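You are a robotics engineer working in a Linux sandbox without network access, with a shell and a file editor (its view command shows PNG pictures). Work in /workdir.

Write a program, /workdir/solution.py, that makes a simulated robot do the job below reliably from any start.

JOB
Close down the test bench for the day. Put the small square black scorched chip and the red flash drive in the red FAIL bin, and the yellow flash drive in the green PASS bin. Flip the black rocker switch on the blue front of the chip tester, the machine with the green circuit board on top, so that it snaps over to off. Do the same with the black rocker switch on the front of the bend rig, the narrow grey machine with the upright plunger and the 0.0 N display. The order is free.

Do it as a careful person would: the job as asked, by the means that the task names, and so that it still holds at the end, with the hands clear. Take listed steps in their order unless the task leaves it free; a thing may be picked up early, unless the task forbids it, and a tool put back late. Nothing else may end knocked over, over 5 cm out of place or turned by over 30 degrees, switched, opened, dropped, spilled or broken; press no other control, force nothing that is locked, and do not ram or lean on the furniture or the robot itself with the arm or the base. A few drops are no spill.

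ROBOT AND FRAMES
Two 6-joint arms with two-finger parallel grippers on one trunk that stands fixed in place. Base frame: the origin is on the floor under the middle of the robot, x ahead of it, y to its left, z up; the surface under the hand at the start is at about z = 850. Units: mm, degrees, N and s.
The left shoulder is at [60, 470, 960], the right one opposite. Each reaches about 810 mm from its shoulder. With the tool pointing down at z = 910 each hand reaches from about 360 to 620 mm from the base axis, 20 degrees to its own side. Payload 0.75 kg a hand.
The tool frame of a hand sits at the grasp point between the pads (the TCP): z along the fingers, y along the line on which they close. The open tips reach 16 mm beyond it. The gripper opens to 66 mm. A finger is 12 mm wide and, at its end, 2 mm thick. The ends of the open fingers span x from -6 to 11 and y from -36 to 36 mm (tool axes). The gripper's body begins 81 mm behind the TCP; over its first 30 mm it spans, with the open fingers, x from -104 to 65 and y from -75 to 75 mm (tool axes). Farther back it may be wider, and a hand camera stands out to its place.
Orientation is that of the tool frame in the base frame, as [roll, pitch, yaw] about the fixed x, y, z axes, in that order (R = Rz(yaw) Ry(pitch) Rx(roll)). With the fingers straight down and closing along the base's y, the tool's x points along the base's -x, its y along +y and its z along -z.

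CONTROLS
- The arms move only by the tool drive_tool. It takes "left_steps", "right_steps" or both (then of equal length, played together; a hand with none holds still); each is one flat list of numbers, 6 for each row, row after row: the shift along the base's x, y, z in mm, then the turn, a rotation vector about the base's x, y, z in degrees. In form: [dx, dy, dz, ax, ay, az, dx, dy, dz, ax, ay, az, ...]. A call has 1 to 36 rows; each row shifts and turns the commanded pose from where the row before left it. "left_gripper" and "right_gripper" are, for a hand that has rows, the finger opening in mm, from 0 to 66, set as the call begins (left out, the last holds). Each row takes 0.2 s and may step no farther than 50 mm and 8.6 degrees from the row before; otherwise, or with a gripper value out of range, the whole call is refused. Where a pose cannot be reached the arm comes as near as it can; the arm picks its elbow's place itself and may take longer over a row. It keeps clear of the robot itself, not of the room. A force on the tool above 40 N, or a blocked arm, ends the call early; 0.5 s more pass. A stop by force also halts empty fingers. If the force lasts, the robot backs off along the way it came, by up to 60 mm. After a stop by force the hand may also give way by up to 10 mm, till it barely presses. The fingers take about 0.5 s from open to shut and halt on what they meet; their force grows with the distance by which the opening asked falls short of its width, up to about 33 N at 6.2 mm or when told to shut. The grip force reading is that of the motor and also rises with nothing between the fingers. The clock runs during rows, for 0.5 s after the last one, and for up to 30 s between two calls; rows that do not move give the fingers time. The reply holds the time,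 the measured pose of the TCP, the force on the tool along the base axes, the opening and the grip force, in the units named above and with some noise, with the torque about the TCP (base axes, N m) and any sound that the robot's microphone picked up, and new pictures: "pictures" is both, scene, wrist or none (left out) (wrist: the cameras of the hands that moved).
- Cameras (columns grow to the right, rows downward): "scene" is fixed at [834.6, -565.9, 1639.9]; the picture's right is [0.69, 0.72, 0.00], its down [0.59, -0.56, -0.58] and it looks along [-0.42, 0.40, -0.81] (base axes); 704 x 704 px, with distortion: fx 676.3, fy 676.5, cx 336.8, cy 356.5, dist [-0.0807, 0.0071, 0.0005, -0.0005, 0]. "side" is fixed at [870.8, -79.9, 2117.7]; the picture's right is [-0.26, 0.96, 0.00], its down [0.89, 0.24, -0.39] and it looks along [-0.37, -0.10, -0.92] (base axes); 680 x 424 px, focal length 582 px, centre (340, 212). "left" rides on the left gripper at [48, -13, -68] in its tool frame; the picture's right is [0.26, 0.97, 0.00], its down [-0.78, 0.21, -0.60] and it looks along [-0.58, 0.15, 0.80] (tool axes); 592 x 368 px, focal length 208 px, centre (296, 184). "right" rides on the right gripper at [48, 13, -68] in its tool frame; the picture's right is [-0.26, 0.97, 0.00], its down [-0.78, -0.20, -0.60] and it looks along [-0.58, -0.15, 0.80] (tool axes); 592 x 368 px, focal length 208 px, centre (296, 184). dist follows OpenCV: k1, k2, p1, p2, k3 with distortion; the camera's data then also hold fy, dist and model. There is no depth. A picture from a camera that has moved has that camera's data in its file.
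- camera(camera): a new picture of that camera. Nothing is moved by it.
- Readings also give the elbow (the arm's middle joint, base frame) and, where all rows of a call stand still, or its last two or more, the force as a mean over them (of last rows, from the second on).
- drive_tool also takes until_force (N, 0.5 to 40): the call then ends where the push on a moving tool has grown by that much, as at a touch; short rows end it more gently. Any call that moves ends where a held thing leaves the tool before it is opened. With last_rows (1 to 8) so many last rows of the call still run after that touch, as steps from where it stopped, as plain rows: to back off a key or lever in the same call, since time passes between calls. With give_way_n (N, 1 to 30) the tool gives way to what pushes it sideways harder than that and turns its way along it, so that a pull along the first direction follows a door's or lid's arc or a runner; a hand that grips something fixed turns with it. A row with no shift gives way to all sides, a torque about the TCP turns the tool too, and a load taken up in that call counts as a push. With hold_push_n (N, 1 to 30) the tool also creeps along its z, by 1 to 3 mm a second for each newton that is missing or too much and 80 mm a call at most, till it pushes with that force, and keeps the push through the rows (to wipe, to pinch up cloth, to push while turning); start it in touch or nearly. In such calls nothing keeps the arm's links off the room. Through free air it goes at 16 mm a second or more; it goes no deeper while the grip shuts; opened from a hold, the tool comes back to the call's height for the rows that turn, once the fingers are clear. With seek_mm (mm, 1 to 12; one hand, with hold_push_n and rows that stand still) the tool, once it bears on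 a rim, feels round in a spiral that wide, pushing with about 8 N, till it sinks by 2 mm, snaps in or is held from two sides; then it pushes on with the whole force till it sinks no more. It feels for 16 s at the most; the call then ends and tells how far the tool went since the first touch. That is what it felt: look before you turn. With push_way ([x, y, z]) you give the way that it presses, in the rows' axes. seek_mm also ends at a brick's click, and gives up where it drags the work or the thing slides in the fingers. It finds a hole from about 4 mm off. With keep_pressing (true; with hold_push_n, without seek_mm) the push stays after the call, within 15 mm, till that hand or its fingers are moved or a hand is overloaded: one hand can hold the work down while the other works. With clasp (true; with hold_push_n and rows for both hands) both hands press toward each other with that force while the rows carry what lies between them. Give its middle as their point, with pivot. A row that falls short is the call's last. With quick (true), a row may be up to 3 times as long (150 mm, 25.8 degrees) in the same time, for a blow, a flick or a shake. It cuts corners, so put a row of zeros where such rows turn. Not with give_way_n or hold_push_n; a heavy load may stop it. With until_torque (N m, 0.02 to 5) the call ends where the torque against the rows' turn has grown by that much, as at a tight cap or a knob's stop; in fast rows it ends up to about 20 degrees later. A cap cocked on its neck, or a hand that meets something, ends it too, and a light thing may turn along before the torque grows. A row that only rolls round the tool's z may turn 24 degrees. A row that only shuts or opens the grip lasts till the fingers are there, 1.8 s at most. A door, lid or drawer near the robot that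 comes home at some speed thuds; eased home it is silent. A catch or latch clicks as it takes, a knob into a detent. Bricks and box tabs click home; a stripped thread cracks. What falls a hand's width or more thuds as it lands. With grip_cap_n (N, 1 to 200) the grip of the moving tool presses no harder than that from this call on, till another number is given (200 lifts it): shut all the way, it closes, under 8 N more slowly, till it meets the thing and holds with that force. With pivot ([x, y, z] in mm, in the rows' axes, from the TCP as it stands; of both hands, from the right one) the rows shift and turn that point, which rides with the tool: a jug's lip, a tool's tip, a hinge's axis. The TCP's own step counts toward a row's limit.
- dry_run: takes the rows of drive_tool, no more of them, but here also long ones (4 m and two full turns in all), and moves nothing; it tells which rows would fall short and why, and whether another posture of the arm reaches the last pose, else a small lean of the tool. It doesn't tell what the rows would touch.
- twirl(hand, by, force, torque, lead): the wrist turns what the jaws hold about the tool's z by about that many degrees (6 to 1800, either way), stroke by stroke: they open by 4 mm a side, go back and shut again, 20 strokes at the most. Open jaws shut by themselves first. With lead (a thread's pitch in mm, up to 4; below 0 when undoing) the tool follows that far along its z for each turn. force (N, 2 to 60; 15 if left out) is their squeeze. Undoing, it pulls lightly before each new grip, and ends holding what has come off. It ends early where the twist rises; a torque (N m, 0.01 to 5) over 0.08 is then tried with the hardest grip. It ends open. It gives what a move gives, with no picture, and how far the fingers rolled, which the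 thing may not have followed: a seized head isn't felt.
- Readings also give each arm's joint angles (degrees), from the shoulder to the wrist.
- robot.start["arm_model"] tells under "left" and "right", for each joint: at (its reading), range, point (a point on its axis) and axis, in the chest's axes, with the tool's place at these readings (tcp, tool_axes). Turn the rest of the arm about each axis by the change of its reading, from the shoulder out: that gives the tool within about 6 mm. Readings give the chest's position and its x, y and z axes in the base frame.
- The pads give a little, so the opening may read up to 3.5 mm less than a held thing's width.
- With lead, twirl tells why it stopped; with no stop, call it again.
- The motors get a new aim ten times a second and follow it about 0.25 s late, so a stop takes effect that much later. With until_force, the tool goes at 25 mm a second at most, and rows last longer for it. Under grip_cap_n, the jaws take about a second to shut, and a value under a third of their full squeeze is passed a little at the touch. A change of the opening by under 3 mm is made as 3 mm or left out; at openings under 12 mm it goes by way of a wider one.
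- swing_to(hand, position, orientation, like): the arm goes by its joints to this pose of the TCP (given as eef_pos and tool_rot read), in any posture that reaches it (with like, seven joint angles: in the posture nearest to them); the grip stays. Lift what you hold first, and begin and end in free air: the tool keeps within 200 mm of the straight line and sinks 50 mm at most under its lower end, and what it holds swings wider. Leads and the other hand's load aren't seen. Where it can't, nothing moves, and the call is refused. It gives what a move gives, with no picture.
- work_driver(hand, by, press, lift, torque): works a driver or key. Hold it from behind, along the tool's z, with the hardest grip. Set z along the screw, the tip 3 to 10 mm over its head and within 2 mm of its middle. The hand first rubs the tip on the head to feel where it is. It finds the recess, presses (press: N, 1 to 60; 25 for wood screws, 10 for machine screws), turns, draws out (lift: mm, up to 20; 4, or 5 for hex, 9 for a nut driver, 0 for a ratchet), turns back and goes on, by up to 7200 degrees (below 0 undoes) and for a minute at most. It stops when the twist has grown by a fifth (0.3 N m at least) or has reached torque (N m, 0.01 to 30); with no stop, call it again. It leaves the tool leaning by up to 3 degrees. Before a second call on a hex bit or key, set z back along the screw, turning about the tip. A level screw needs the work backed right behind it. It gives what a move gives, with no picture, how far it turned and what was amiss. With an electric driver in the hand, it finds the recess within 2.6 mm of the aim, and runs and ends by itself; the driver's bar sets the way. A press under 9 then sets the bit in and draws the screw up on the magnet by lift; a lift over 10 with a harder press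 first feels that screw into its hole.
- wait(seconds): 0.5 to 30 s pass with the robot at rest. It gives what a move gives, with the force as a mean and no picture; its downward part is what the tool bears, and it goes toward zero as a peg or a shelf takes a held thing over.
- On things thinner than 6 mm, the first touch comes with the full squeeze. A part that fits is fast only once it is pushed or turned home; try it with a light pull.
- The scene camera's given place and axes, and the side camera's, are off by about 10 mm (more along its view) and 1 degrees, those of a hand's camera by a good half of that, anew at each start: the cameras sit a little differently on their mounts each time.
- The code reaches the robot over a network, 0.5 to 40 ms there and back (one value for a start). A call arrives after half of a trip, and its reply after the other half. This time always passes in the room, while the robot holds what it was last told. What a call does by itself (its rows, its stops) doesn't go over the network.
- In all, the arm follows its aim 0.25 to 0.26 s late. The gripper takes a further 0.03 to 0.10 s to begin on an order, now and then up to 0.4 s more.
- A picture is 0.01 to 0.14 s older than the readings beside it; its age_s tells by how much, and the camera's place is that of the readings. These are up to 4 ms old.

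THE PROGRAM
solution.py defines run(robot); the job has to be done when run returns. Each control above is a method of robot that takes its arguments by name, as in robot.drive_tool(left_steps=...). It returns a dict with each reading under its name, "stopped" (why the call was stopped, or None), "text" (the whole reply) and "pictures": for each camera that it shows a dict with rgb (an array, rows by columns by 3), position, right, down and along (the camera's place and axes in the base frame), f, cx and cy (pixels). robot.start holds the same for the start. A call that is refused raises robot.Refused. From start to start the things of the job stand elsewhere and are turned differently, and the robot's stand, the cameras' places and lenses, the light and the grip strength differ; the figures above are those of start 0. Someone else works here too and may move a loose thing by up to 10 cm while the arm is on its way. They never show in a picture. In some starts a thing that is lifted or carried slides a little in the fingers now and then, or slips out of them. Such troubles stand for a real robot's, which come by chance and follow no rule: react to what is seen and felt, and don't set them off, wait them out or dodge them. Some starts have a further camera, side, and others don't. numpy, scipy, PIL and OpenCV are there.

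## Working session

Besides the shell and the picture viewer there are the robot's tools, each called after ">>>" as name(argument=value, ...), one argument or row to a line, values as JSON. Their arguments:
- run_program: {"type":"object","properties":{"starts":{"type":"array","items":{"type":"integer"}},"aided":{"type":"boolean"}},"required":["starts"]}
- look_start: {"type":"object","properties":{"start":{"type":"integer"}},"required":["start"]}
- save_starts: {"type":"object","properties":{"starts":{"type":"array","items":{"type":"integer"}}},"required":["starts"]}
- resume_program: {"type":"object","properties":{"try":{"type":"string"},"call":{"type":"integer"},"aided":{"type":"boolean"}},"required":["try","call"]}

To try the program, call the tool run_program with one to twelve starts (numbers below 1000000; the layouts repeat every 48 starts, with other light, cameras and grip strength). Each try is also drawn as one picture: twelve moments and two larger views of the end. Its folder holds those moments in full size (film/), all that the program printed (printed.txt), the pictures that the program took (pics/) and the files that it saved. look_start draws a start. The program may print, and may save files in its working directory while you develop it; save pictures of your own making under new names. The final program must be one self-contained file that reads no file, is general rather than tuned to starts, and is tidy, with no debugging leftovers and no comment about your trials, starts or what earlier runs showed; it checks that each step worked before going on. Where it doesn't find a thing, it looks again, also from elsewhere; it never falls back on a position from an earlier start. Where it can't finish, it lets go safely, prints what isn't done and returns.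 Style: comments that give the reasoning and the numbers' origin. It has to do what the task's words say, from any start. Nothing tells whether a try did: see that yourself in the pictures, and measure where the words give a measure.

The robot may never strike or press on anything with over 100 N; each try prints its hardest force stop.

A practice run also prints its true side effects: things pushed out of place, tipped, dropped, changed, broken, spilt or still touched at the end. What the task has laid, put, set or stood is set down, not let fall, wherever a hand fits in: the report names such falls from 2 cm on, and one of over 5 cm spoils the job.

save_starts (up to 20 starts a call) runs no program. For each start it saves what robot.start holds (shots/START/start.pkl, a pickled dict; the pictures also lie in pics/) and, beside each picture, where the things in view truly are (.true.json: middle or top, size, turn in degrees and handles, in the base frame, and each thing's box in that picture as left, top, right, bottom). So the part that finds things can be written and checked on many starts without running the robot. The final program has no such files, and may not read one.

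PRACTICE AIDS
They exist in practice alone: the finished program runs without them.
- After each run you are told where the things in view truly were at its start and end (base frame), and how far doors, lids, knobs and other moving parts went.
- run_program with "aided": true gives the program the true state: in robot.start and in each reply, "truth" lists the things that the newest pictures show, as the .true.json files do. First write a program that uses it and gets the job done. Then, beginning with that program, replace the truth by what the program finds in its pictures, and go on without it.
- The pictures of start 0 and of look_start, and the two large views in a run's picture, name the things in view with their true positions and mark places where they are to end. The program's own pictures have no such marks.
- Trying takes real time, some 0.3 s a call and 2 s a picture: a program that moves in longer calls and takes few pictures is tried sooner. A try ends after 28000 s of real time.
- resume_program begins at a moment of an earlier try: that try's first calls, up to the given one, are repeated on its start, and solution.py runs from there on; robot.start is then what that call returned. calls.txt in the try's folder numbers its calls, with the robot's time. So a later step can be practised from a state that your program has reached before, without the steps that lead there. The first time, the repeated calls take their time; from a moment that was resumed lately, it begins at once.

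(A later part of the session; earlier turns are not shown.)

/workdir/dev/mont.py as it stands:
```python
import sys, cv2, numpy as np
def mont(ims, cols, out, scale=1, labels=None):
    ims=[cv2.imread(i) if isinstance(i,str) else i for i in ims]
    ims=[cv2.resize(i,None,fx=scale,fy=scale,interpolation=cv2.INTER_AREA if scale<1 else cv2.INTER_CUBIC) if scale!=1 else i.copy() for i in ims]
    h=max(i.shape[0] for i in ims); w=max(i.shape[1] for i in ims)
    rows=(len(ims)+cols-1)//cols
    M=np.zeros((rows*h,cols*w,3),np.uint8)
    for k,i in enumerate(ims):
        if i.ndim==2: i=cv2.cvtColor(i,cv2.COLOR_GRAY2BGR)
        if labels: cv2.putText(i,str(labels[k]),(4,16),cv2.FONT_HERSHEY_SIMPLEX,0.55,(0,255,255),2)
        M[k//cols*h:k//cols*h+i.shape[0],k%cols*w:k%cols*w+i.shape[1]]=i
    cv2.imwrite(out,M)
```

View /workdir/v/side.png

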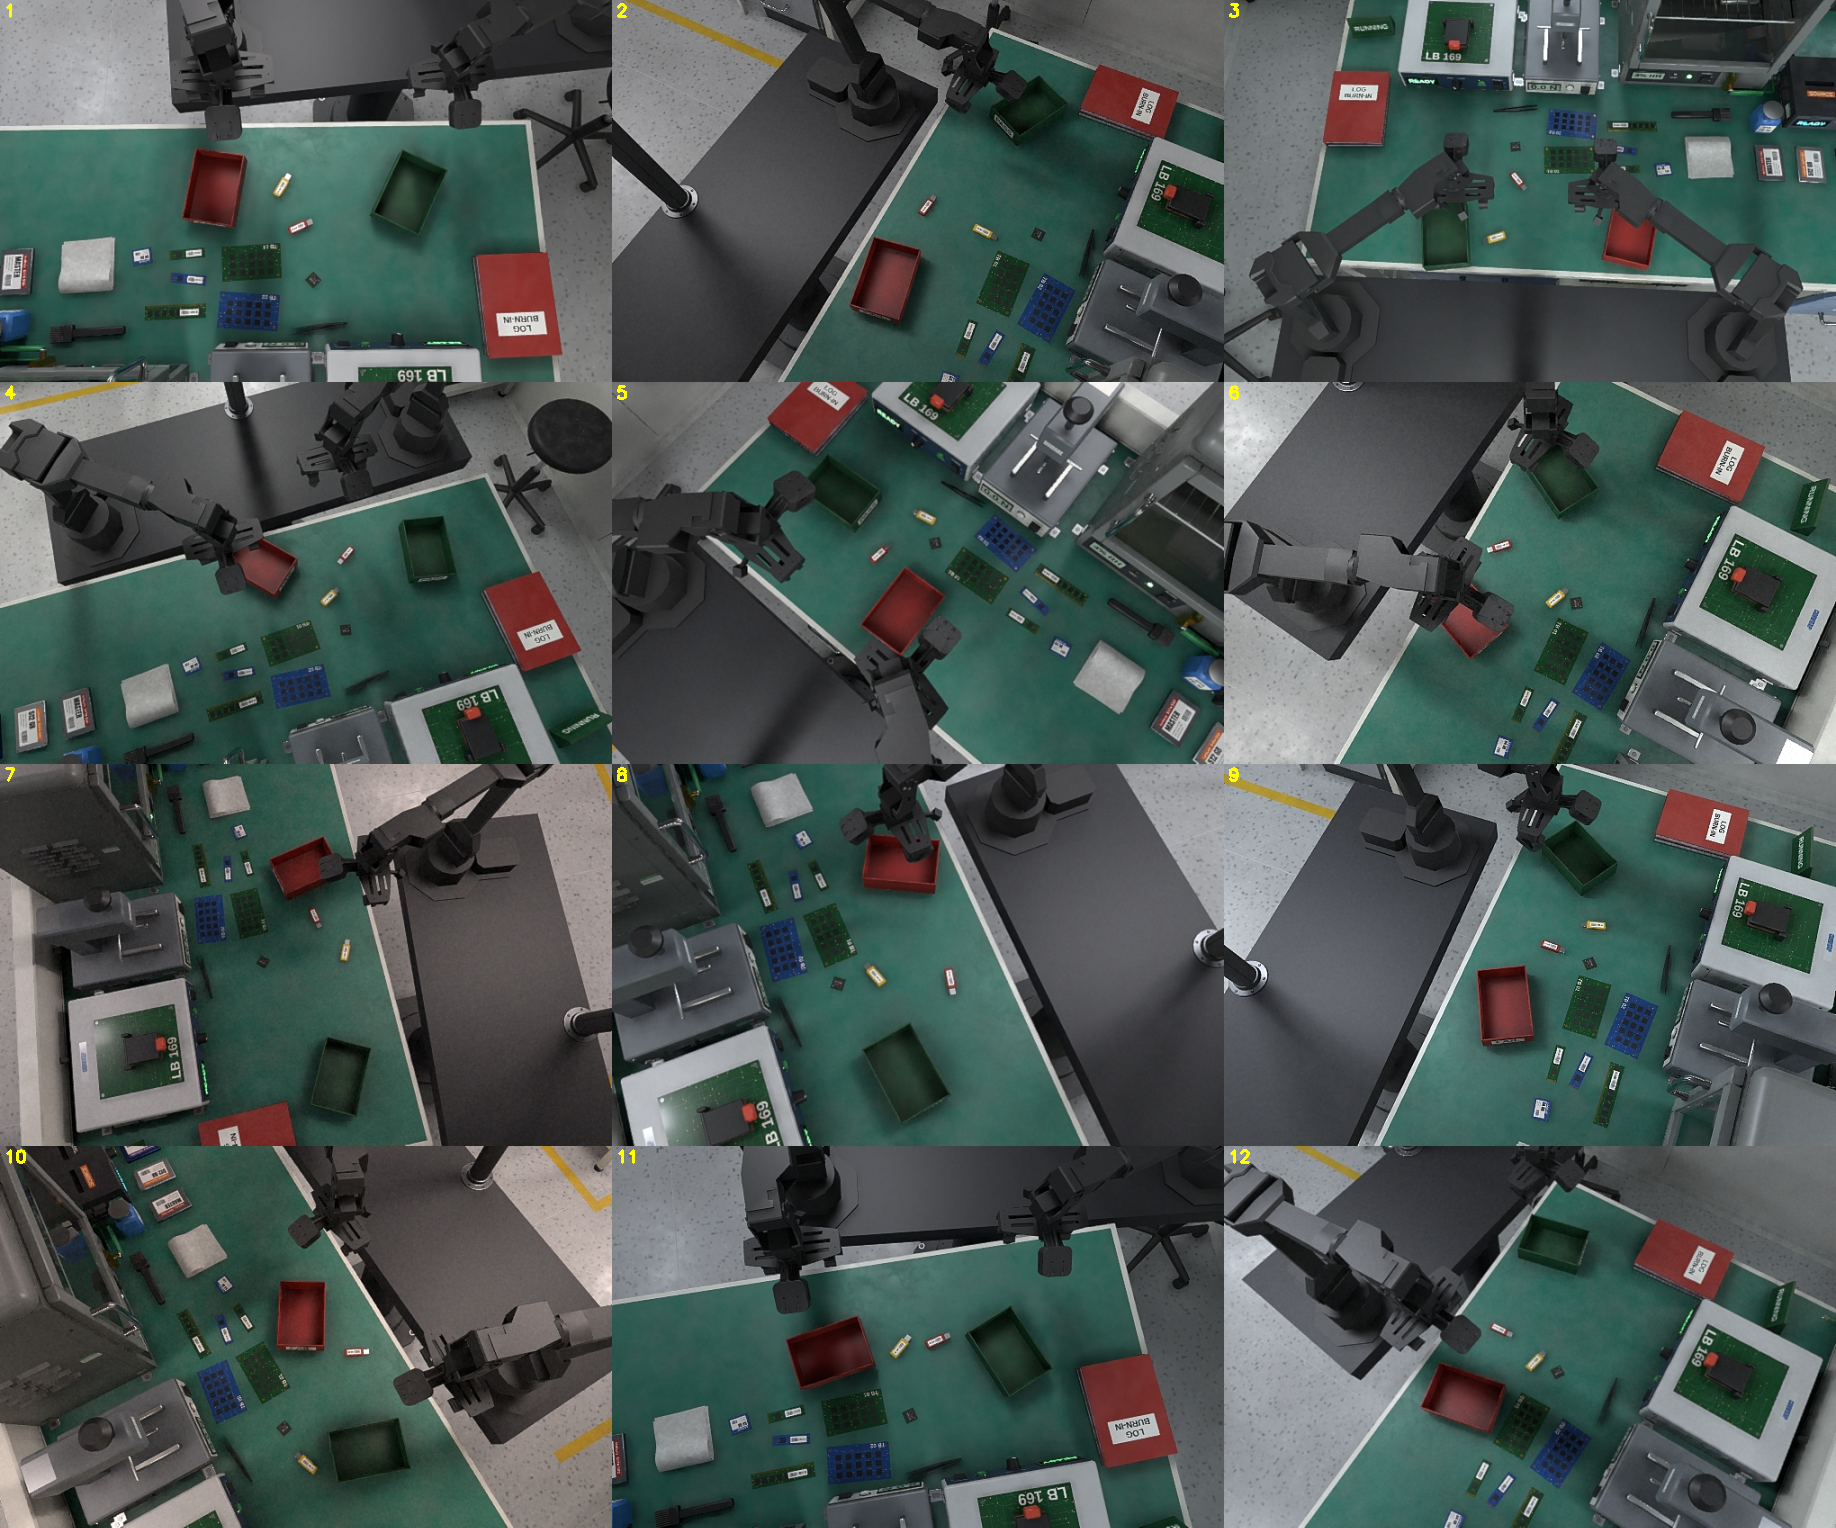

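View /workdir/v/z.png

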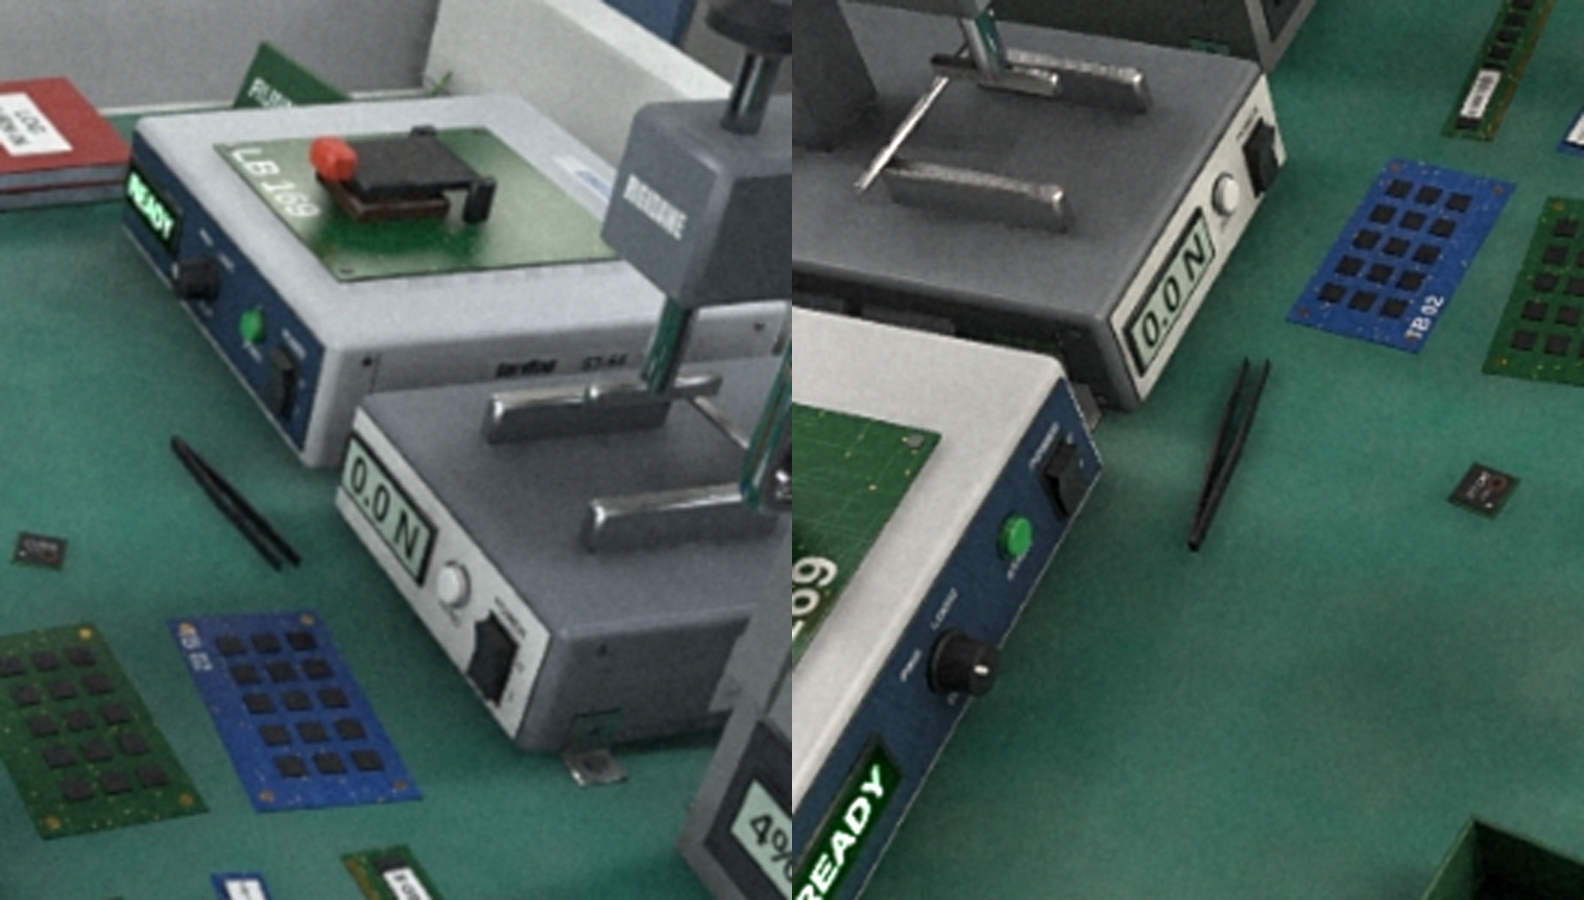

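```bash
cd /workdir/dev; cat > tru.py <<'E'
import json,pickle,numpy as np,cv2
from scipy.optimize import least_squares
from scipy.spatial.transform import Rotation as Ro
def camR(p):
    R=np.array([p['right'],p['down'],p['along']],float).T
    u,_,v=np.linalg.svd(R); return u@v
def proj(P,R,t,p):
    q=(np.asarray(P,float)-t)@R
    x=q[...,0]/q[...,2]; y=q[...,1]/q[...,2]
    if p.get('dist') is not None:
        k1,k2,p1,p2,k3=p['dist']; r=x*x+y*y; g=1+k1*r+k2*r*r+k3*r**3
        x,y=x*g+2*p1*x*y+p2*(r+2*x*x), y*g+p1*(r+2*y*y)+2*p2*x*y
    return np.stack([p['f']*x+p['cx'],p.get('fy',p['f'])*y+p['cy']],-1)
def corners(t):
    c=np.array(t['centre']); s=np.array(t['size'])/2; a=np.radians(t['yaw'])
    Rz=Ro.from_euler('z',a).as_matrix()
    return np.array([c+Rz@(s*[i,j,k]) for i in(-1,1) for j in(-1,1) for k in(-1,1)])
def fit(p,things,shape):
    R0=camR(p); t0=np.array(p['position'],float); H,W=shape[:2]
    T=[t for t in things if 'box' in t and 'size' in t and t.get('tilt',0)==0]
    def res(x):
        R=Ro.from_rotvec(np.radians(x[3:])).as_matrix()@R0; t=t0+x[:3]; o=[]
        for th in T:
            uv=proj(corners(th),R,t,p); b=np.r_[uv.min(0),uv.max(0)]; B=np.array(th['box'],float)
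            ok=np.array([B[0]>0,B[1]>0,B[2]<W-1,B[3]<H-1])
            o+=list((b-B)[ok])
        return np.array(o)
    n=len(res(np.zeros(6)))
    if n<12: return None
    r=least_squares(res,np.zeros(6),loss='soft_l1')
    return Ro.from_rotvec(np.radians(r.x[3:])).as_matrix()@R0,t0+r.x[:3],r.x,r.fun
if __name__=='__main__':
    np.set_printoptions(precision=1,suppress=True,linewidth=200)
    for s in range(16):
        d=pickle.load(open(f'../shots/{s}/start.pkl','rb'))
        for c in ('left','right','scene'):
            p=d['pictures'][c]; T=json.load(open(f'../shots/{s}/pics/000_{c}.true.json'))['things']
            f=fit(p,T,p['rgb'].shape)
            if f: print(s,c,f[2],len(f[3]),'rms %.2f'%np.sqrt(np.mean(f[3]**2)), d.get(c+'_joint angles'))
E
python3 tru.py
```

```text
0 left [-40.2  -6.1 -17.2   2.1  -9.3   0.1] 17 rms 25.65 [65.4, 53.3, 0.0, 13.7, 0.0, 113.8, 65.3]
0 right [ 3.  -3.4  4.7 -3.1  1.7  1.6] 31 rms 5.13 [5.6, -5.5, 0.0, 92.5, 0.0, 93.8, 5.5]
0 scene [ -0.5  11.8 -12.8  -0.   -0.4  -1.6] 43 rms 1.15 None
1 right [ 4.7  5.7  7.  -2.7  1.2 -1.9] 35 rms 9.42 [13.5, -19.5, 0.0, 98.1, 0.1, 102.1, 13.4]
1 scene [15.   4.6  4.1  0.6  0.7  0.9] 36 rms 1.02 None
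2 right [ 10.3 -30.9  91.1   3.8   7.9   2. ] 16 rms 6.98 [-0.1, -3.9, 0.0, 99.2, -0.1, 85.3, -0.2]
2 scene [  7.5 -16.1 -17.2   0.4   0.8  -1.4] 36 rms 1.33 None
3 left [13.2 16.7 12.5 -5.3  4.5  2.4] 23 rms 21.24 [50.4, 8.7, 0.0, 83.2, 0.1, 88.9, 50.3]
3 right [-6.2  5.9  3.  -2.8 -1.4  0.3] 27 rms 5.56 [51.1, 13.0, 0.0, 82.5, 0.0, 85.2, 51.0]
3 scene [ 1.6 12.3 10.2  0.7  0.7 -0.2] 44 rms 1.29 None
4 left [-18.1  -3.7  17.8  -4.5   0.2   0.9] 31 rms 14.01 [59.7, 9.1, 0.0, 72.8, 0.0, 98.7, 59.6]
4 right [-4.7 -0.2 19.5  2.8  2.6 -1.4] 39 rms 12.37 [51.7, 15.7, 0.0, 73.7, 0.0, 91.3, 51.6]
4 scene [12.9 -7.8 -9.4  0.   0.4 -0.2] 48 rms 1.08 None
5 left [-7.9 -6.3 -6.1  1.  -3.5 -2. ] 20 rms 6.26 [49.3, 0.9, 0.0, 79.1, 0.0, 100.7, 49.2]
5 right [-3.4  3.6 -4.4  0.9 -0.2 -0.5] 27 rms 12.47 [60.0, 12.2, 0.0, 70.4, -0.1, 98.0, 59.9]
5 scene [ 4.3  4.8 -2.8  0.5  0.8  0.6] 35 rms 1.14 None
6 left [ 3.7  2.7  5.3 -0.4 -0.  -1.2] 27 rms 14.95 [56.6, 41.0, 0.0, 37.1, 0.0, 102.7, 56.5]
6 right [-0.6 -1.  11.  -0.3  2.5  2.4] 34 rms 5.45 [28.3, 2.0, 0.0, 82.0, 0.0, 96.7, 28.2]
6 scene [ -5.4 -10.6  11.2   1.1  -0.7   0.5] 43 rms 10.45 None
7 right [ -7.6 -13.4  13.9   1.8  -0.2   2.4] 42 rms 32.39 [26.1, -13.7, 0.0, 107.6, -0.1, 86.7, 26.0]
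7 scene [-19.1   3.5  -8.1  -0.8  -0.8  -0.3] 44 rms 1.16 None
8 right [ 1.7  0.6 -0.   2.8  2.2  1.2] 34 rms 12.10 [16.6, -8.6, 0.0, 104.1, -0.1, 85.1, 16.5]
8 scene [  0.9  16.9 -28.5  -0.6   0.3   1. ] 50 rms 4.77 None
9 left [-15.7  -6.8  -0.4   0.   -2.9   0.5] 14 rms 0.92 [7.8, -11.1, 0.0, 97.1, 0.1, 94.7, 7.7]
9 right [-8.1 -9.   6.2  1.   1.9  3.6] 12 rms 9.69 [-0.1, -3.9, 0.0, 99.2, 0.0, 85.3, 0.1]
9 scene [27.9 12.2 -3.1 -0.   2.5  0.4] 36 rms 1.49 None
10 left [-4.7 28.   0.4  1.7 -0.9 -9.7] 23 rms 12.37 [16.6, -20.9, 0.0, 109.9, 0.0, 91.7, 16.5]
10 right [-10.2   1.2  -3.7  -0.2  -1.9   2. ] 32 rms 11.32 [65.4, 52.6, 0.0, 15.3, 0.1, 113.1, 65.3]
10 scene [-1.8  6.8 -6.8 -0.6  0.1 -0.8] 42 rms 1.09 None
11 left [-44.3  -5.1  87.6  -1.8   5.7   2.1] 19 rms 18.11 [65.0, 46.3, 0.0, 27.4, 0.1, 107.1, 64.9]
11 right [-4.1 -9.2 -2.8  1.3 -1.7  3.7] 35 rms 15.66 [6.1, -17.9, 0.0, 111.5, -0.1, 86.9, 6.0]
11 scene [  6.5 -19.7  15.7   1.9   1.   -0.1] 47 rms 3.55 None
12 left [ 4.7 -1.9 -1.7  3.1 -3.4 -3. ] 27 rms 15.80 [64.4, 40.3, 0.0, 38.7, 0.0, 102.0, 64.2]
12 right [-0.2 -3.4  9.5  2.2  1.7  0. ] 42 rms 4.34 [9.0, -7.7, 0.0, 91.4, -0.1, 96.9, 8.9]
12 scene [ 2.8  4.7 -0.5  0.4 -0.9  1.1] 50 rms 14.76 None
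13 left [ 2.3  1.7  7.1 -1.4  0.6 -1.4] 16 rms 1.81 [9.7, -4.8, 0.0, 86.8, 0.1, 98.7, 9.6]
13 scene [ -3.8   9.4 -10.9   0.5   0.2   0.3] 24 rms 1.15 None
14 left [11.5 23.6 11.8 -0.2  2.2 -2.9] 29 rms 11.29 [-3.6, -19.9, 0.0, 110.4, -0.1, 90.1, -3.5]
14 right [-9.8 -3.3  8.   2.9 -0.4 -1. ] 35 rms 14.88 [64.1, 38.3, 0.0, 42.0, 0.0, 100.5, 64.0]
14 scene [ 0.2  5.6  9.9 -0.7  0.2  0.2] 44 rms 1.02 None
15 right [-75.3  95.4 -70.5 -14.4 -13.8  -2.3] 26 rms 24.01 [29.2, -18.2, 0.0, 91.9, 0.0, 106.7, 29.1]
15 scene [ 5.9 17.9 -0.8 -0.1  0.5  0.3] 32 rms 2.44 None
```

```bash
cd /workdir/dev; python3 - <<'E'
from tru import *
from mont import mont
np.set_printoptions(precision=1,suppress=True,linewidth=200)
ims=[]
for s,c in ((6,'right'),(4,'right')):
    d=pickle.load(open(f'../shots/{s}/start.pkl','rb'))
    p=d['pictures'][c]; T=json.load(open(f'../shots/{s}/pics/000_{c}.true.json'))['things']
    R,t,x,_=fit(p,T,p['rgb'].shape)
    im=cv2.resize(p['rgb'][...,::-1],None,fx=3,fy=3,interpolation=cv2.INTER_CUBIC)
    for th in T:
        if 'box' in th:
            b=[int(3*v) for v in th['box']]; cv2.rectangle(im,b[:2],b[2:],(255,0,255),1)
            if 'size' in th:
                uv=proj(corners(th),R,t,p); print(th['name'],th['box'],np.r_[uv.min(0),uv.max(0)]-th['box'])
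    ims.append(im)
mont(ims[:1],1,'../v/z.png')
E
```

```text
flash drive [379, 30, 424, 68] [-3.6 -4.1  1.   0.4]
fail bin [217, 29, 322, 169] [-0.1  0.1 -0.2  0.2]
flash drive [361, 166, 372, 178] [-1.  -0.9 26.2  2.2]
pass bin [496, 0, 592, 117] [  -1.2 -114.1  210.7    2.4]
test board [289, 188, 364, 232] [ 0.4 -0.5 -0.1  0.4]
flash module [237, 210, 275, 227] [-0.4 -1.3  1.  -0.1]
flash module [249, 230, 286, 241] [ 0.1 -0.4  0.8  0.4]
memory card [217, 224, 227, 236] [-15.9  -4.    1.    2. ]
test board [302, 230, 365, 260] [ 0.8 -0.5  0.2  0.5]
flash drive [500, 16, 567, 73] [-5.1  0.1  0.5  4.7]
fail bin [232, 0, 434, 158] [  0.1 -65.3   0.3   0.3]
flash drive [450, 125, 473, 136] [-27.1  -2.1   1.2  25.6]
flash module [248, 203, 297, 224] [ 0.4 -1.  -0.4  0.6]
test board [315, 181, 396, 230] [-0.4 -4.5  3.6  1.1]
flash module [261, 228, 306, 242] [ 0.5 -0.6  0.2 -0.2]
memory card [227, 223, 235, 234] [-23.9  -7.5   0.9   3.9]
test board [325, 228, 397, 263] [-0.5 -0.6 -0.4  1.2]
memory module [248, 249, 315, 272] [ 0.2 -0.4 -0.1 -0.3]
plastic tweezers [410, 249, 417, 256] [ -1.2 -16.2  59.8   0.8]
```

View /workdir/v/z.png

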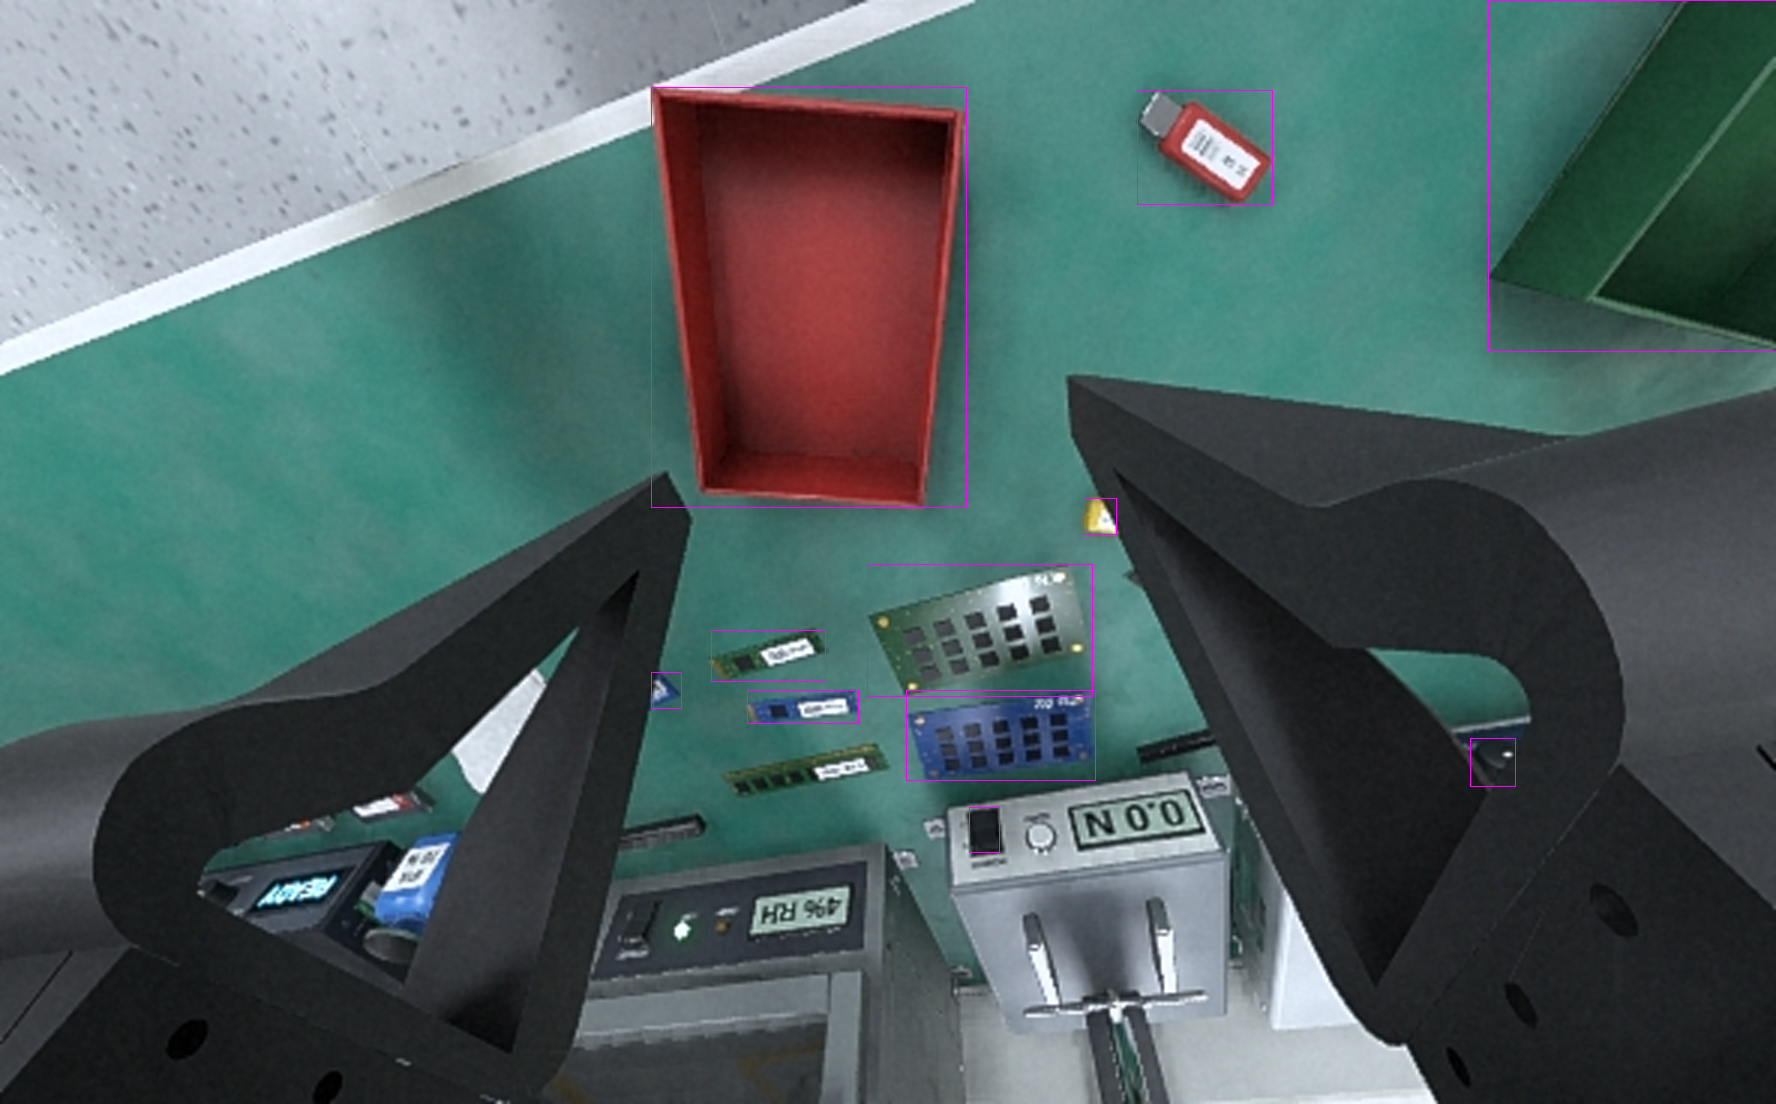

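```bash
cd /workdir; cat > dev/base.py <<'E'
import numpy as np, pickle, cv2
from scipy.spatial.transform import Rotation as Ro
np.set_printoptions(precision=1,suppress=True,linewidth=200)
def rpy(r): return Ro.from_euler('xyz',r,degrees=True).as_matrix()
def rv(v): return Ro.from_rotvec(np.radians(v)).as_matrix()
def lg(R): return np.degrees(Ro.from_matrix(R).as_rotvec())
DOWN=np.diag([-1.,1,-1])
def ori(yaw=0,lean=0,az=None):
    az=yaw if az is None else az
    a=np.radians(az)
    return rv(lean*np.array([np.sin(a),-np.cos(a),0]))@rv([0,0,yaw])@DOWN
class X:
    def __init__(s,robot):
        s.r=robot; s.last=robot.start; s.log=[('start',None,robot.start)]
        s.cmd={h:s.pose(h) for h in('left','right')}
    def pose(s,h): return np.array(s.last[h+'_eef_pos'],float),rpy(s.last[h+'_tool_rot'])
    def call(s,name,tag,**k):
        o=getattr(s.r,name)(**k); s.log.append((tag,k,o))
        if 'left_eef_pos' in o: s.last=o
        return o
    def go(s,h,p,R=None,tag='',step=30,hold=2,grip=None,**k):
        p0,R0=s.cmd[h]; R=R0 if R is None else R; p=np.array(p,float)
        w=lg(R@R0.T); n=int(max(1,np.ceil(np.linalg.norm(p-p0)/step),np.ceil(np.linalg.norm(w)/7)))
        rows=[list((p-p0)/n)+list(w/n)]*n+[[0]*6]*hold
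        k[h+'_steps']=[float(x) for r in rows for x in r]
        if grip is not None: k[h+'_gripper']=grip
        o=s.call('drive_tool',tag,**k); s.cmd[h]=(p,R)
        q,Q=s.pose(h)
        print(tag,h,'t',o['clock'],'err',q-p,lg(Q@R.T),'F',o[h+'_wrist_force'],'w',o[h+'_grip_width'],o[h+'_finger_force'],'q',o[h+'_joint angles'],o['stopped'])
        return o
    def save(s): pickle.dump(s.log,open('log.pkl','wb'))
E
cat > dev/e1.py <<'E'
def run(robot):
    x=X(robot); h='right'
    try:
        o=x.go(h,[450,-400,1080],ori(0),'a',pictures='wrist'); print(o['text']); print([k for k in o])
        for g in (50,35,20,10,0,66): x.go(h,[450,-400,1080],ori(0),f'g{g}',grip=g,pictures='wrist',hold=4)
        for p,R in [([450,-330,1050],ori(0)),([500,-300,1000],ori(0)),([500,-300,1000],ori(30)),([500,-300,1000],ori(60)),([500,-300,1000],ori(-30)),([500,-300,1000],ori(-60)),([500,-300,1000],ori(0)),
            ([562,-230,950],ori(8)),([562,-230,910],ori(8)),([562,-230,890],ori(8)),([562,-230,950],ori(8)),([600,-385,960],ori(4,30)),([650,-390,930],ori(4,45)),([690,-390,915],ori(4,45)),([600,-300,960],ori(10,40)),([640,-190,930],ori(20,40)),([680,-175,915],ori(20,40)),([500,-250,1050],ori(20,10))]:
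            x.go(h,p,R,'m',pictures='wrist')
    finally: x.save()
E
cat dev/base.py dev/e1.py > solution.py
```

```text
(no output)
```

>>> run_program(
  starts=[0],
  aided=true,
)

```text
start 0: the program ran to its end; ended at 45 s after 25 calls; force stops 0; side effects: none; picture: runs/003_start0/film.png
truly, at the start (base frame, mm): chip tester power switch middle [739.0, -152.0, 888.0], turned to 7.0 degrees (shut -7.0, open 7.0); bend rig power switch middle [755.0, -385.0, 883.0], turned to 7.0 degrees (shut -7.0, open 7.0); flash drive middle [282.0, -280.0, 855.0], turned 124.0 degrees; fail bin middle [398.0, -372.0, 875.0], turned -160.0 degrees; flash drive middle [476.0, -247.0, 855.0], turned -8.0 degrees; pass bin middle [323.0, 10.0, 875.0], turned 142.0 degrees; scorched chip middle [562.0, -230.0, 852.0], turned -172.0 degrees; flash module middle [555.0, -495.0, 851.0], turned -81.0 degrees; test board middle [565.0, -349.0, 852.0], turned -83.0 degrees; flash module middle [609.0, -486.0, 851.0], turned -92.0 degrees; memory card middle [567.0, -594.0, 852.0], turned -76.0 degrees; test bench drives drawer middle [372.0, -155.0, 667.0], slid to 0.0 (shut 0.0, open 380.0); test board middle [670.0, -347.0, 852.0], turned -90.0 degrees; memory module middle [681.0, -506.0, 852.0], turned -84.0 degrees; bend rig zero button middle [754.0, -343.0, 894.0], slid to -0.0 (shut 0.0, open 2.0); cleanroom wiper middle [611.0, -720.0, 853.0], its own corners [[551.0, -673.0, 851.0], [550.0, -679.0, 851.0], [555.0, -680.0, 852.0], [561.0, -676.0, 854.0]], 30% lying open
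truly, at the end (base frame, mm): chip tester power switch middle [739.0, -152.0, 888.0], turned to 7.0 degrees (shut -7.0, open 7.0); bend rig power switch middle [755.0, -385.0, 883.0], turned to 7.0 degrees (shut -7.0, open 7.0); flash drive middle [282.0, -280.0, 855.0], turned 124.0 degrees; fail bin middle [398.0, -372.0, 875.0], turned -160.0 degrees; flash drive middle [476.0, -247.0, 855.0], turned -8.0 degrees; pass bin middle [323.0, 10.0, 875.0], turned 142.0 degrees; scorched chip middle [562.0, -230.0, 852.0], turned -172.0 degrees; test board middle [565.0, -349.0, 852.0], turned -83.0 degrees; test board middle [670.0, -347.0, 852.0], turned -90.0 degrees; plastic tweezers middle [694.0, -190.0, 854.0], turned -78.0 degrees; bend rig zero button middle [754.0, -343.0, 894.0], slid to -0.0 (shut 0.0, open 2.0); flash module middle [555.0, -495.0, 851.0], turned -81.0 degrees; chip tester start button middle [738.0, -108.0, 899.0], slid to -0.0 (shut 0.0, open 2.0); flash module middle [609.0, -486.0, 851.0], turned -92.0 degrees; chip tester test dial middle [725.0, -42.0, 894.0], turned to -30.0 degrees (shut -30.0, open 30.0); bend rig ram middle [848.0, -313.0, 1113.0], slid to -0.0 (shut 0.0, open 20.0)
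truly, parts that move: chip tester power switch turns from -7 (shut) to 7 (open) degrees: 7 at the start, 7 to 7 on the way, 7 at the end; bend rig power switch turns from -7 (shut) to 7 (open) degrees: 7 at the start, 7 to 7 on the way, 7 at the end; test bench drives drawer slides from 0 (shut) to 380 (open) mm: 0 at the start, 0 to 0 on the way, 0 at the end; bend rig zero button slides from 0 (shut) to 2 (open) mm: -0 at the start, -0 to -0 on the way, -0 at the end; chip tester start button slides from 0 (shut) to 2 (open) mm: -0 at the start, -0 to -0 on the way, -0 at the end; chip tester test dial turns from -30 (shut) to 30 (open) degrees: -30 at the start, -30 to -30 on the way, -30 at the end; bend rig ram slides from 0 (shut) to 20 (open) mm: -0 at the start, -0 to -0 on the way, -0 at the end; chip tester socket lid turns from 0 (shut) to 105 (open) degrees: -0 at the start, -0 to -0 on the way, -0 at the end
2  0.1] F [-16.5, -3.4, -10.7] w 66.0 0.1 q [10.2, 7.2, 0.0, 77.1, 0.1, 95.9, 10.0] None
m right t 13.5 err [-0.2 -0.7  3.1] [-0.  -0.5 -0.2] F [4.7, 2.2, 7.7] w 66.0 0.1 q [19.7, 10.3, 0.0, 78.1, -0.1, 91.1, 19.9] None
m right t 15.0 err [-3.8 -1.7 -1.6] [-0.3  0.3 -0.1] F [-18.5, -8.5, -5.1] w 66.0 0.0 q [21.2, 22.4, 0.0, 70.7, -0.2, 87.3, 21.3] None
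m right t 16.9 err [-2.4 -0.1 -1.8] [ 0.   0.4 -0.1] F [-6.5, -2.8, -0.9] w 66.0 0.1 q [21.2, 22.8, 0.0, 70.2, 0.1, 87.4, -8.8] None
m right t 18.9 err [-3.   0.7 -1.6] [ 0.3  0.5 -0.2] F [-16.3, -5.4, -5.1] w 66.0 0.2 q [21.1, 22.8, 0.0, 70.2, 0.5, 87.5, -38.7] None
m right t 22.4 err [-1.6 -1.4 -1.4] [-0.5  0.1  0.2] F [-2.8, -0.7, 2.4] w 66.0 0.0 q [21.2, 22.8, 0.0, 70.2, -0.5, 87.3, 51.0] None
m right t 24.3 err [-2.4 -2.4 -0.9] [-0.9  0.6  0.3] F [-19.2, -8.3, -8.1] w 66.0 0.0 q [21.3, 23.0, 0.0, 69.7, -0.6, 88.2, 81.0] None
m right t 27.1 err [-0.4  0.  -0.9] [-0.3 -0.   0.1] F [2.4, 1.5, 4.2] w 66.0 0.1 q [21.3, 23.0, 0.0, 69.7, -0.3, 87.5, 21.1] None
m right t 28.8 err [-1.  -1.8 -1.9] [-0.2  0.1  0. ] F [-29.6, -14.0, -7.7] w 66.0 0.0 q [25.5, 45.7, 0.0, 40.4, -0.1, 94.1, 17.4] None
m right t 30.1 err [-1.6 -1.5 -7.3] [-0.4  0.5  0.1] F [17.1, 6.1, 5.4] w 66.0 0.0 q [25.5, 46.1, 0.0, 48.2, -0.2, 86.3, 17.4] None
m right t 31.3 err [-1.8 -0.7 -3.3] [-0.2  0.2  0.2] F [12.7, 5.9, 4.7] w 66.0 0.1 q [25.6, 46.2, 0.0, 51.0, -0.2, 83.0, 17.4] None
m right t 32.6 err [-3.1 -1.7 -9.3] [-0.5  0.7  0.1] F [-21.7, -11.0, -8.9] w 66.0 0.1 q [25.6, 45.8, 0.0, 41.6, -0.2, 93.5, 17.4] None
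m right t 34.7 err [ -2.9   1.1 -18.6] [-0.6  1.6  0.3] F [16.6, 4.7, -0.6] w 66.0 0.2 q [10.3, 21.7, 0.0, 87.6, -4.7, 42.5, 8.5] None
m right t 36.2 err [-1.9  0.8  1.6] [-0.  -0.3  0.1] F [3.0, 1.2, 6.2] w 66.0 0.1 q [9.0, 25.5, 0.0, 90.8, -11.1, 18.8, 13.9] None
m right t 37.6 err [-3.9  0.2 -4.2] [-0.1  0.2  0. ] F [-20.7, -1.5, 0.7] w 66.0 0.2 q [8.2, 34.0, 0.0, 80.2, -8.2, 21.4, 10.5] None
m right t 39.5 err [  1.4  -1.4 -19.7] [-0.5  1.3 -0.2] F [18.8, 5.6, -2.9] w 66.0 0.1 q [19.5, 22.2, 0.0, 91.1, -12.9, 29.1, 18.7] None
m right t 41.5 err [-4.4 -4.4 -6.2] [-0.2  0.5 -0.4] F [-21.2, -11.2, -2.1] w 66.0 0.0 q [27.1, 36.2, 0.0, 71.0, -8.5, 33.9, 12.8] None
m right t 42.8 err [-3.5  1.2 -7.5] [-0.2  0.4  0.3] F [-27.0, -12.5, -0.6] w 66.0 0.1 q [26.9, 48.0, 0.0, 52.6, -6.6, 40.4, 10.1] None
m right t 45.3 err [  3.4  -0.7 -16. ] [-0.6  1.1 -0.2] F [16.3, 8.1, 1.9] w 66.0 0.0 q [26.8, 21.4, 0.0, 66.0, -1.3, 84.0, 7.0] None
```

```bash
cd /workdir; ls runs/003_start0 runs/003_start0/pics | head -30; head -c 3000 runs/003_start0/printed.txt; cd dev; python3 - <<'E'
import pickle
from mont import *
L=pickle.load(open('../runs/003_start0/log.pkl','rb'))
ims=[o['pictures']['right']['rgb'][...,::-1] for t,k,o in L]
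mont([ims[i] for i in (1,3,5,6,15,17,21,24)],2,'../v/z.png',1.5,[1,3,5,6,15,17,21,24])
print(L[21][2]['truth'])
E
```

```text
runs/003_start0:
calls.txt
film
film.png
log.pkl
pics
printed.txt
solution.py

runs/003_start0/pics:
000_left.json
000_left.png
000_right.json
000_right.png
000_scene.json
000_scene.png
000_side.json
000_side.png
001_right.json
001_right.png
002_right.json
002_right.png
003_right.json
003_right.png
005_right.json
005_right.png
006_right.json
006_right.png
007_right.json
007_right.png
a right t 1.6 err [-1.8 -1.2 -0.2] [-0.   0.1  0.1] F [-16.7, -3.7, -10.5] w 66.0 0.0 q [10.1, 7.1, 0.0, 77.3, 0.0, 95.8, 9.9] None
clock: 1.6
left_eef_pos: [288.5, -29.7, 1014.0]
left_tool_rot: [179.8, -0.1, 179.9]
left_wrist_force: [-2.4, 6.2, 0.1]
left_mean force: [-2.95, 6.49, -0.59]
left_wrist_torque: [-0.41, -0.11, -0.02]
left_grip_width: 66.0
left_finger_force: 0.1
left_joint angles: [65.4, 52.9, 0.0, 13.5, 0.0, 113.8, 65.3]
left_elbow: [174.0, 219.9, 1093.1]
right_eef_pos: [448.2, -401.2, 1079.8]
right_tool_rot: [180.0, -0.1, -179.9]
right_wrist_force: [-16.7, -3.7, -10.5]
right_mean force: [-15.29, -3.22, -9.67]
right_wrist_torque: [0.2, -0.39, 0.04]
right_grip_width: 66.0
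right_finger_force: 0.0
right_joint angles: [10.1, 7.1, 0.0, 77.3, 0.0, 95.8, 9.9]
right_elbow: [155.1, -453.1, 1250.1]
right joints allow a turn about the tool's z of: [160.0, -180.0]
chest position: [-0.1, 0.0, 960.0]
chest axes: [[1.0, 0.0, 0.0], [0.0, 1.0, 0.0], [0.0, 0.0, 1.0]]
['stopped', 'text', 'clock', 'left_eef_pos', 'left_tool_rot', 'left_wrist_force', 'left_mean force', 'left_wrist_torque', 'left_grip_width', 'left_finger_force', 'left_joint angles', 'left_elbow', 'right_eef_pos', 'right_tool_rot', 'right_wrist_force', 'right_mean force', 'right_wrist_torque', 'right_grip_width', 'right_finger_force', 'right_joint angles', 'right_elbow', "right joints allow a turn about the tool's z of", 'chest position', 'chest axes', 'truth', 'pictures']
g50 right t 3.3 err [-1.8 -0.9 -0.2] [0.1 0.1 0.1] F [-14.4, -2.8, -8.4] w 50.0 0.1 q [10.1, 7.1, 0.0, 77.3, 0.1, 95.8, 9.9] None
g35 right t 5.0 err [-1.7 -0.5  0. ] [-0.1  0.1  0.1] F [-8.7, -0.3, -1.4] w 35.0 0.0 q [10.2, 7.1, 0.0, 77.2, -0.1, 95.8, 10.0] None
g20 right t 6.8 err [-1.6 -0.2  0. ] [0.  0.  0.1] F [-2.9, 0.2, -0.5] w 20.1 0.0 q [10.2, 7.1, 0.0, 77.2, 0.0, 95.7, 10.0] None
g10 right t 8.5 err [-1.6 -0.2 -0.3] [-0.   0.1  0.1] F [-15.2, -3.0, -9.1] w 9.9 0.1 q [10.2, 7.1, 0.0, 77.3, 0.0, 95.7, 10.0] None
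g0 right t 10.0 err [-1.5 -0.1 -0.5] [-0.   0.1  0.1] F [-14.1, -2.5, -9.2] w 0.0 26.1 q [10.2, 7.2, 0.0, 77.3, 0.0, 95.7, 10.0] None
g66 right t 11.9 err [-1.7  0.  -0.3] [-0.   0.2  0.1] F [-16.5, -3.4, -10.7] w 66.0 0.1 q [10.2, 7.2, 0.0, 77.1, 0.1, 95.9, 10.0] None
m right t 13.5 err [-0.2 -0.7  3.1] [-0.  -0.5 -0.2] F [4.7, 2.2, 7.7] w 66.0 0.1 q [19.7, 10.3, 0.0, 78.1, -0.1, 91.1, 19.9] None
m right t 15.0 err [-3.8 -1.7 -1.6] [-0.3  0.3 -0.1] F [-18.5, -8.5, -5.1] w 66.0 0.0 q [21.2, 22.4, 0.0, 70.7, -0.2, 87.3, 21.3] None
m right t 16.9 err [-2.4 -0.1 -1.8] [ 0.   0.4 -0.1] F [-6.5, -2.8, -0.9] w 66.0 0.1 q [21.2, 22.8, 0.0, 70.2, 0.1, 87.4, -8.8] None
m right t 18.9 err [-3.   0.7 -1.6] [ 0.3  0.5 -0.2] F [-16.3, -5.4, -5.1] w 66.0 0.2 q [21.1, 22.8, 0.0, 70.2, 0.5, 87.5, -38.7] None
m right t 22.4 err [-1.6 -1.4 -1.4] [-0.5  0.1  0.2] F [-2.8, -0.7, 2.4] w 66.0 0.0 q [21.2, 22.8, 0.0, 70.2, -0.5, 87.3, 51.0] None
m right t 24.3 err [-2.4 -2.4 -0.9] [-0.9  0.6  0.3] F [-19.2, -8.3, -8.1] w 66.0 0.[{'name': 'chip tester power switch', 'centre': [739.0, -152.0, 888.0], 'handles': [[739.0, -152.0, 876.0]], 'moves': 'turns', 'axis': [0.07, -1.0, 0.0], 'pivot': [740.0, -152.0, 888.0], 'now': 7.0, 'shut_open': [-7.0, 7.0]}, {'name': 'bend rig power switch', 'centre': [755.0, -385.0, 883.0], 'handles': [[755.0, -385.0, 871.0]], 'moves': 'turns', 'axis': [0.07, -1.0, 0.0], 'pivot': [756.0, -384.0, 883.0], 'now': 7.0, 'shut_open': [-7.0, 7.0]}, {'name': 'flash drive', 'centre': [282.0, -280.0, 855.0], 'size': [58.0, 19.0, 10.0], 'yaw': 124.0, 'tilt': 0, 'foot_top_z': [850.0, 859.0]}, {'name': 'fail bin', 'centre': [398.0, -372.0, 875.0], 'size': [110.0, 160.0, 50.0], 'yaw': -160.0, 'tilt': 0, 'foot_top_z': [850.0, 900.0]}, {'name': 'flash drive', 'centre': [476.0, -247.0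, 855.0], 'size': [58.0, 19.0, 10.0], 'yaw': -8.0, 'tilt': 0, 'foot_top_z': [850.0, 859.0]}, {'name': 'pass bin', 'centre': [323.0, 10.0, 875.0], 'size': [110.0, 160.0, 50.0], 'yaw': 142.0, 'tilt': 0, 'foot_top_z': [850.0, 900.0]}, {'name': 'scorched chip', 'centre': [562.0, -230.0, 852.0], 'size': [27.0, 27.0, 3.0], 'yaw': -172.0, 'tilt': 0, 'foot_top_z': [850.0, 853.0]}, {'name': 'test board', 'centre': [670.0, -347.0, 852.0], 'size': [132.0, 77.0, 4.0], 'yaw': -90.0, 'tilt': 0, 'foot_top_z': [850.0, 853.0]}, {'name': 'bend rig zero button', 'centre': [754.0, -343.0, 894.0], 'handles': [[751.0, -343.0, 894.0]], 'moves': 'slides', 'axis': [1.0, 0.07, 0.0], 'now': -0.0, 'shut_open': [0.0, 2.0]}, {'name': 'memory module', 'centre': [681.0, -506.0, 852.0], 'size': [133.0, 31.0, 3.0], 'yaw': -84.0, 'tilt': 0, 'foot_top_z': [850.0, 853.0]}, {'name': 'test board', 'centre': [565.0, -349.0, 852.0], 'size': [132.0, 77.0, 4.0], 'yaw': -83.0, 'tilt': 0, 'foot_top_z': [850.0, 853.0]}, {'name': 'flash module', 'centre': [609.0, -486.0, 851.0], 'size': [80.0, 22.0, 3.0], 'yaw': -92.0, 'tilt': 0, 'foot_top_z': [850.0, 853.0]}, {'name': 'flash module', 'centre': [555.0, -495.0, 851.0], 'size': [80.0, 22.0, 3.0], 'yaw': -81.0, 'tilt': 0, 'foot_top_z': [850.0, 853.0]}, {'name': 'plastic tweezers', 'centre': [694.0, -190.0, 854.0], 'size': [120.0, 13.0, 8.0], 'yaw': -78.0, 'tilt': 0, 'foot_top_z': [850.0, 858.0]}, {'name': 'memory card', 'centre': [567.0, -594.0, 852.0], 'size': [43.0, 36.0, 4.0], 'yaw': -76.0, 'tilt': 0, 'foot_top_z': [850.0, 853.0]}, {'name': 'bend rig ram', 'centre': [848.0, -313.0, 1113.0], 'handles': [[848.0, -313.0, 1171.0]], 'moves': 'slides', 'axis': [0.0, 0.0, -1.0], 'now': -0.0, 'shut_open': [0.0, 20.0]}]
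```

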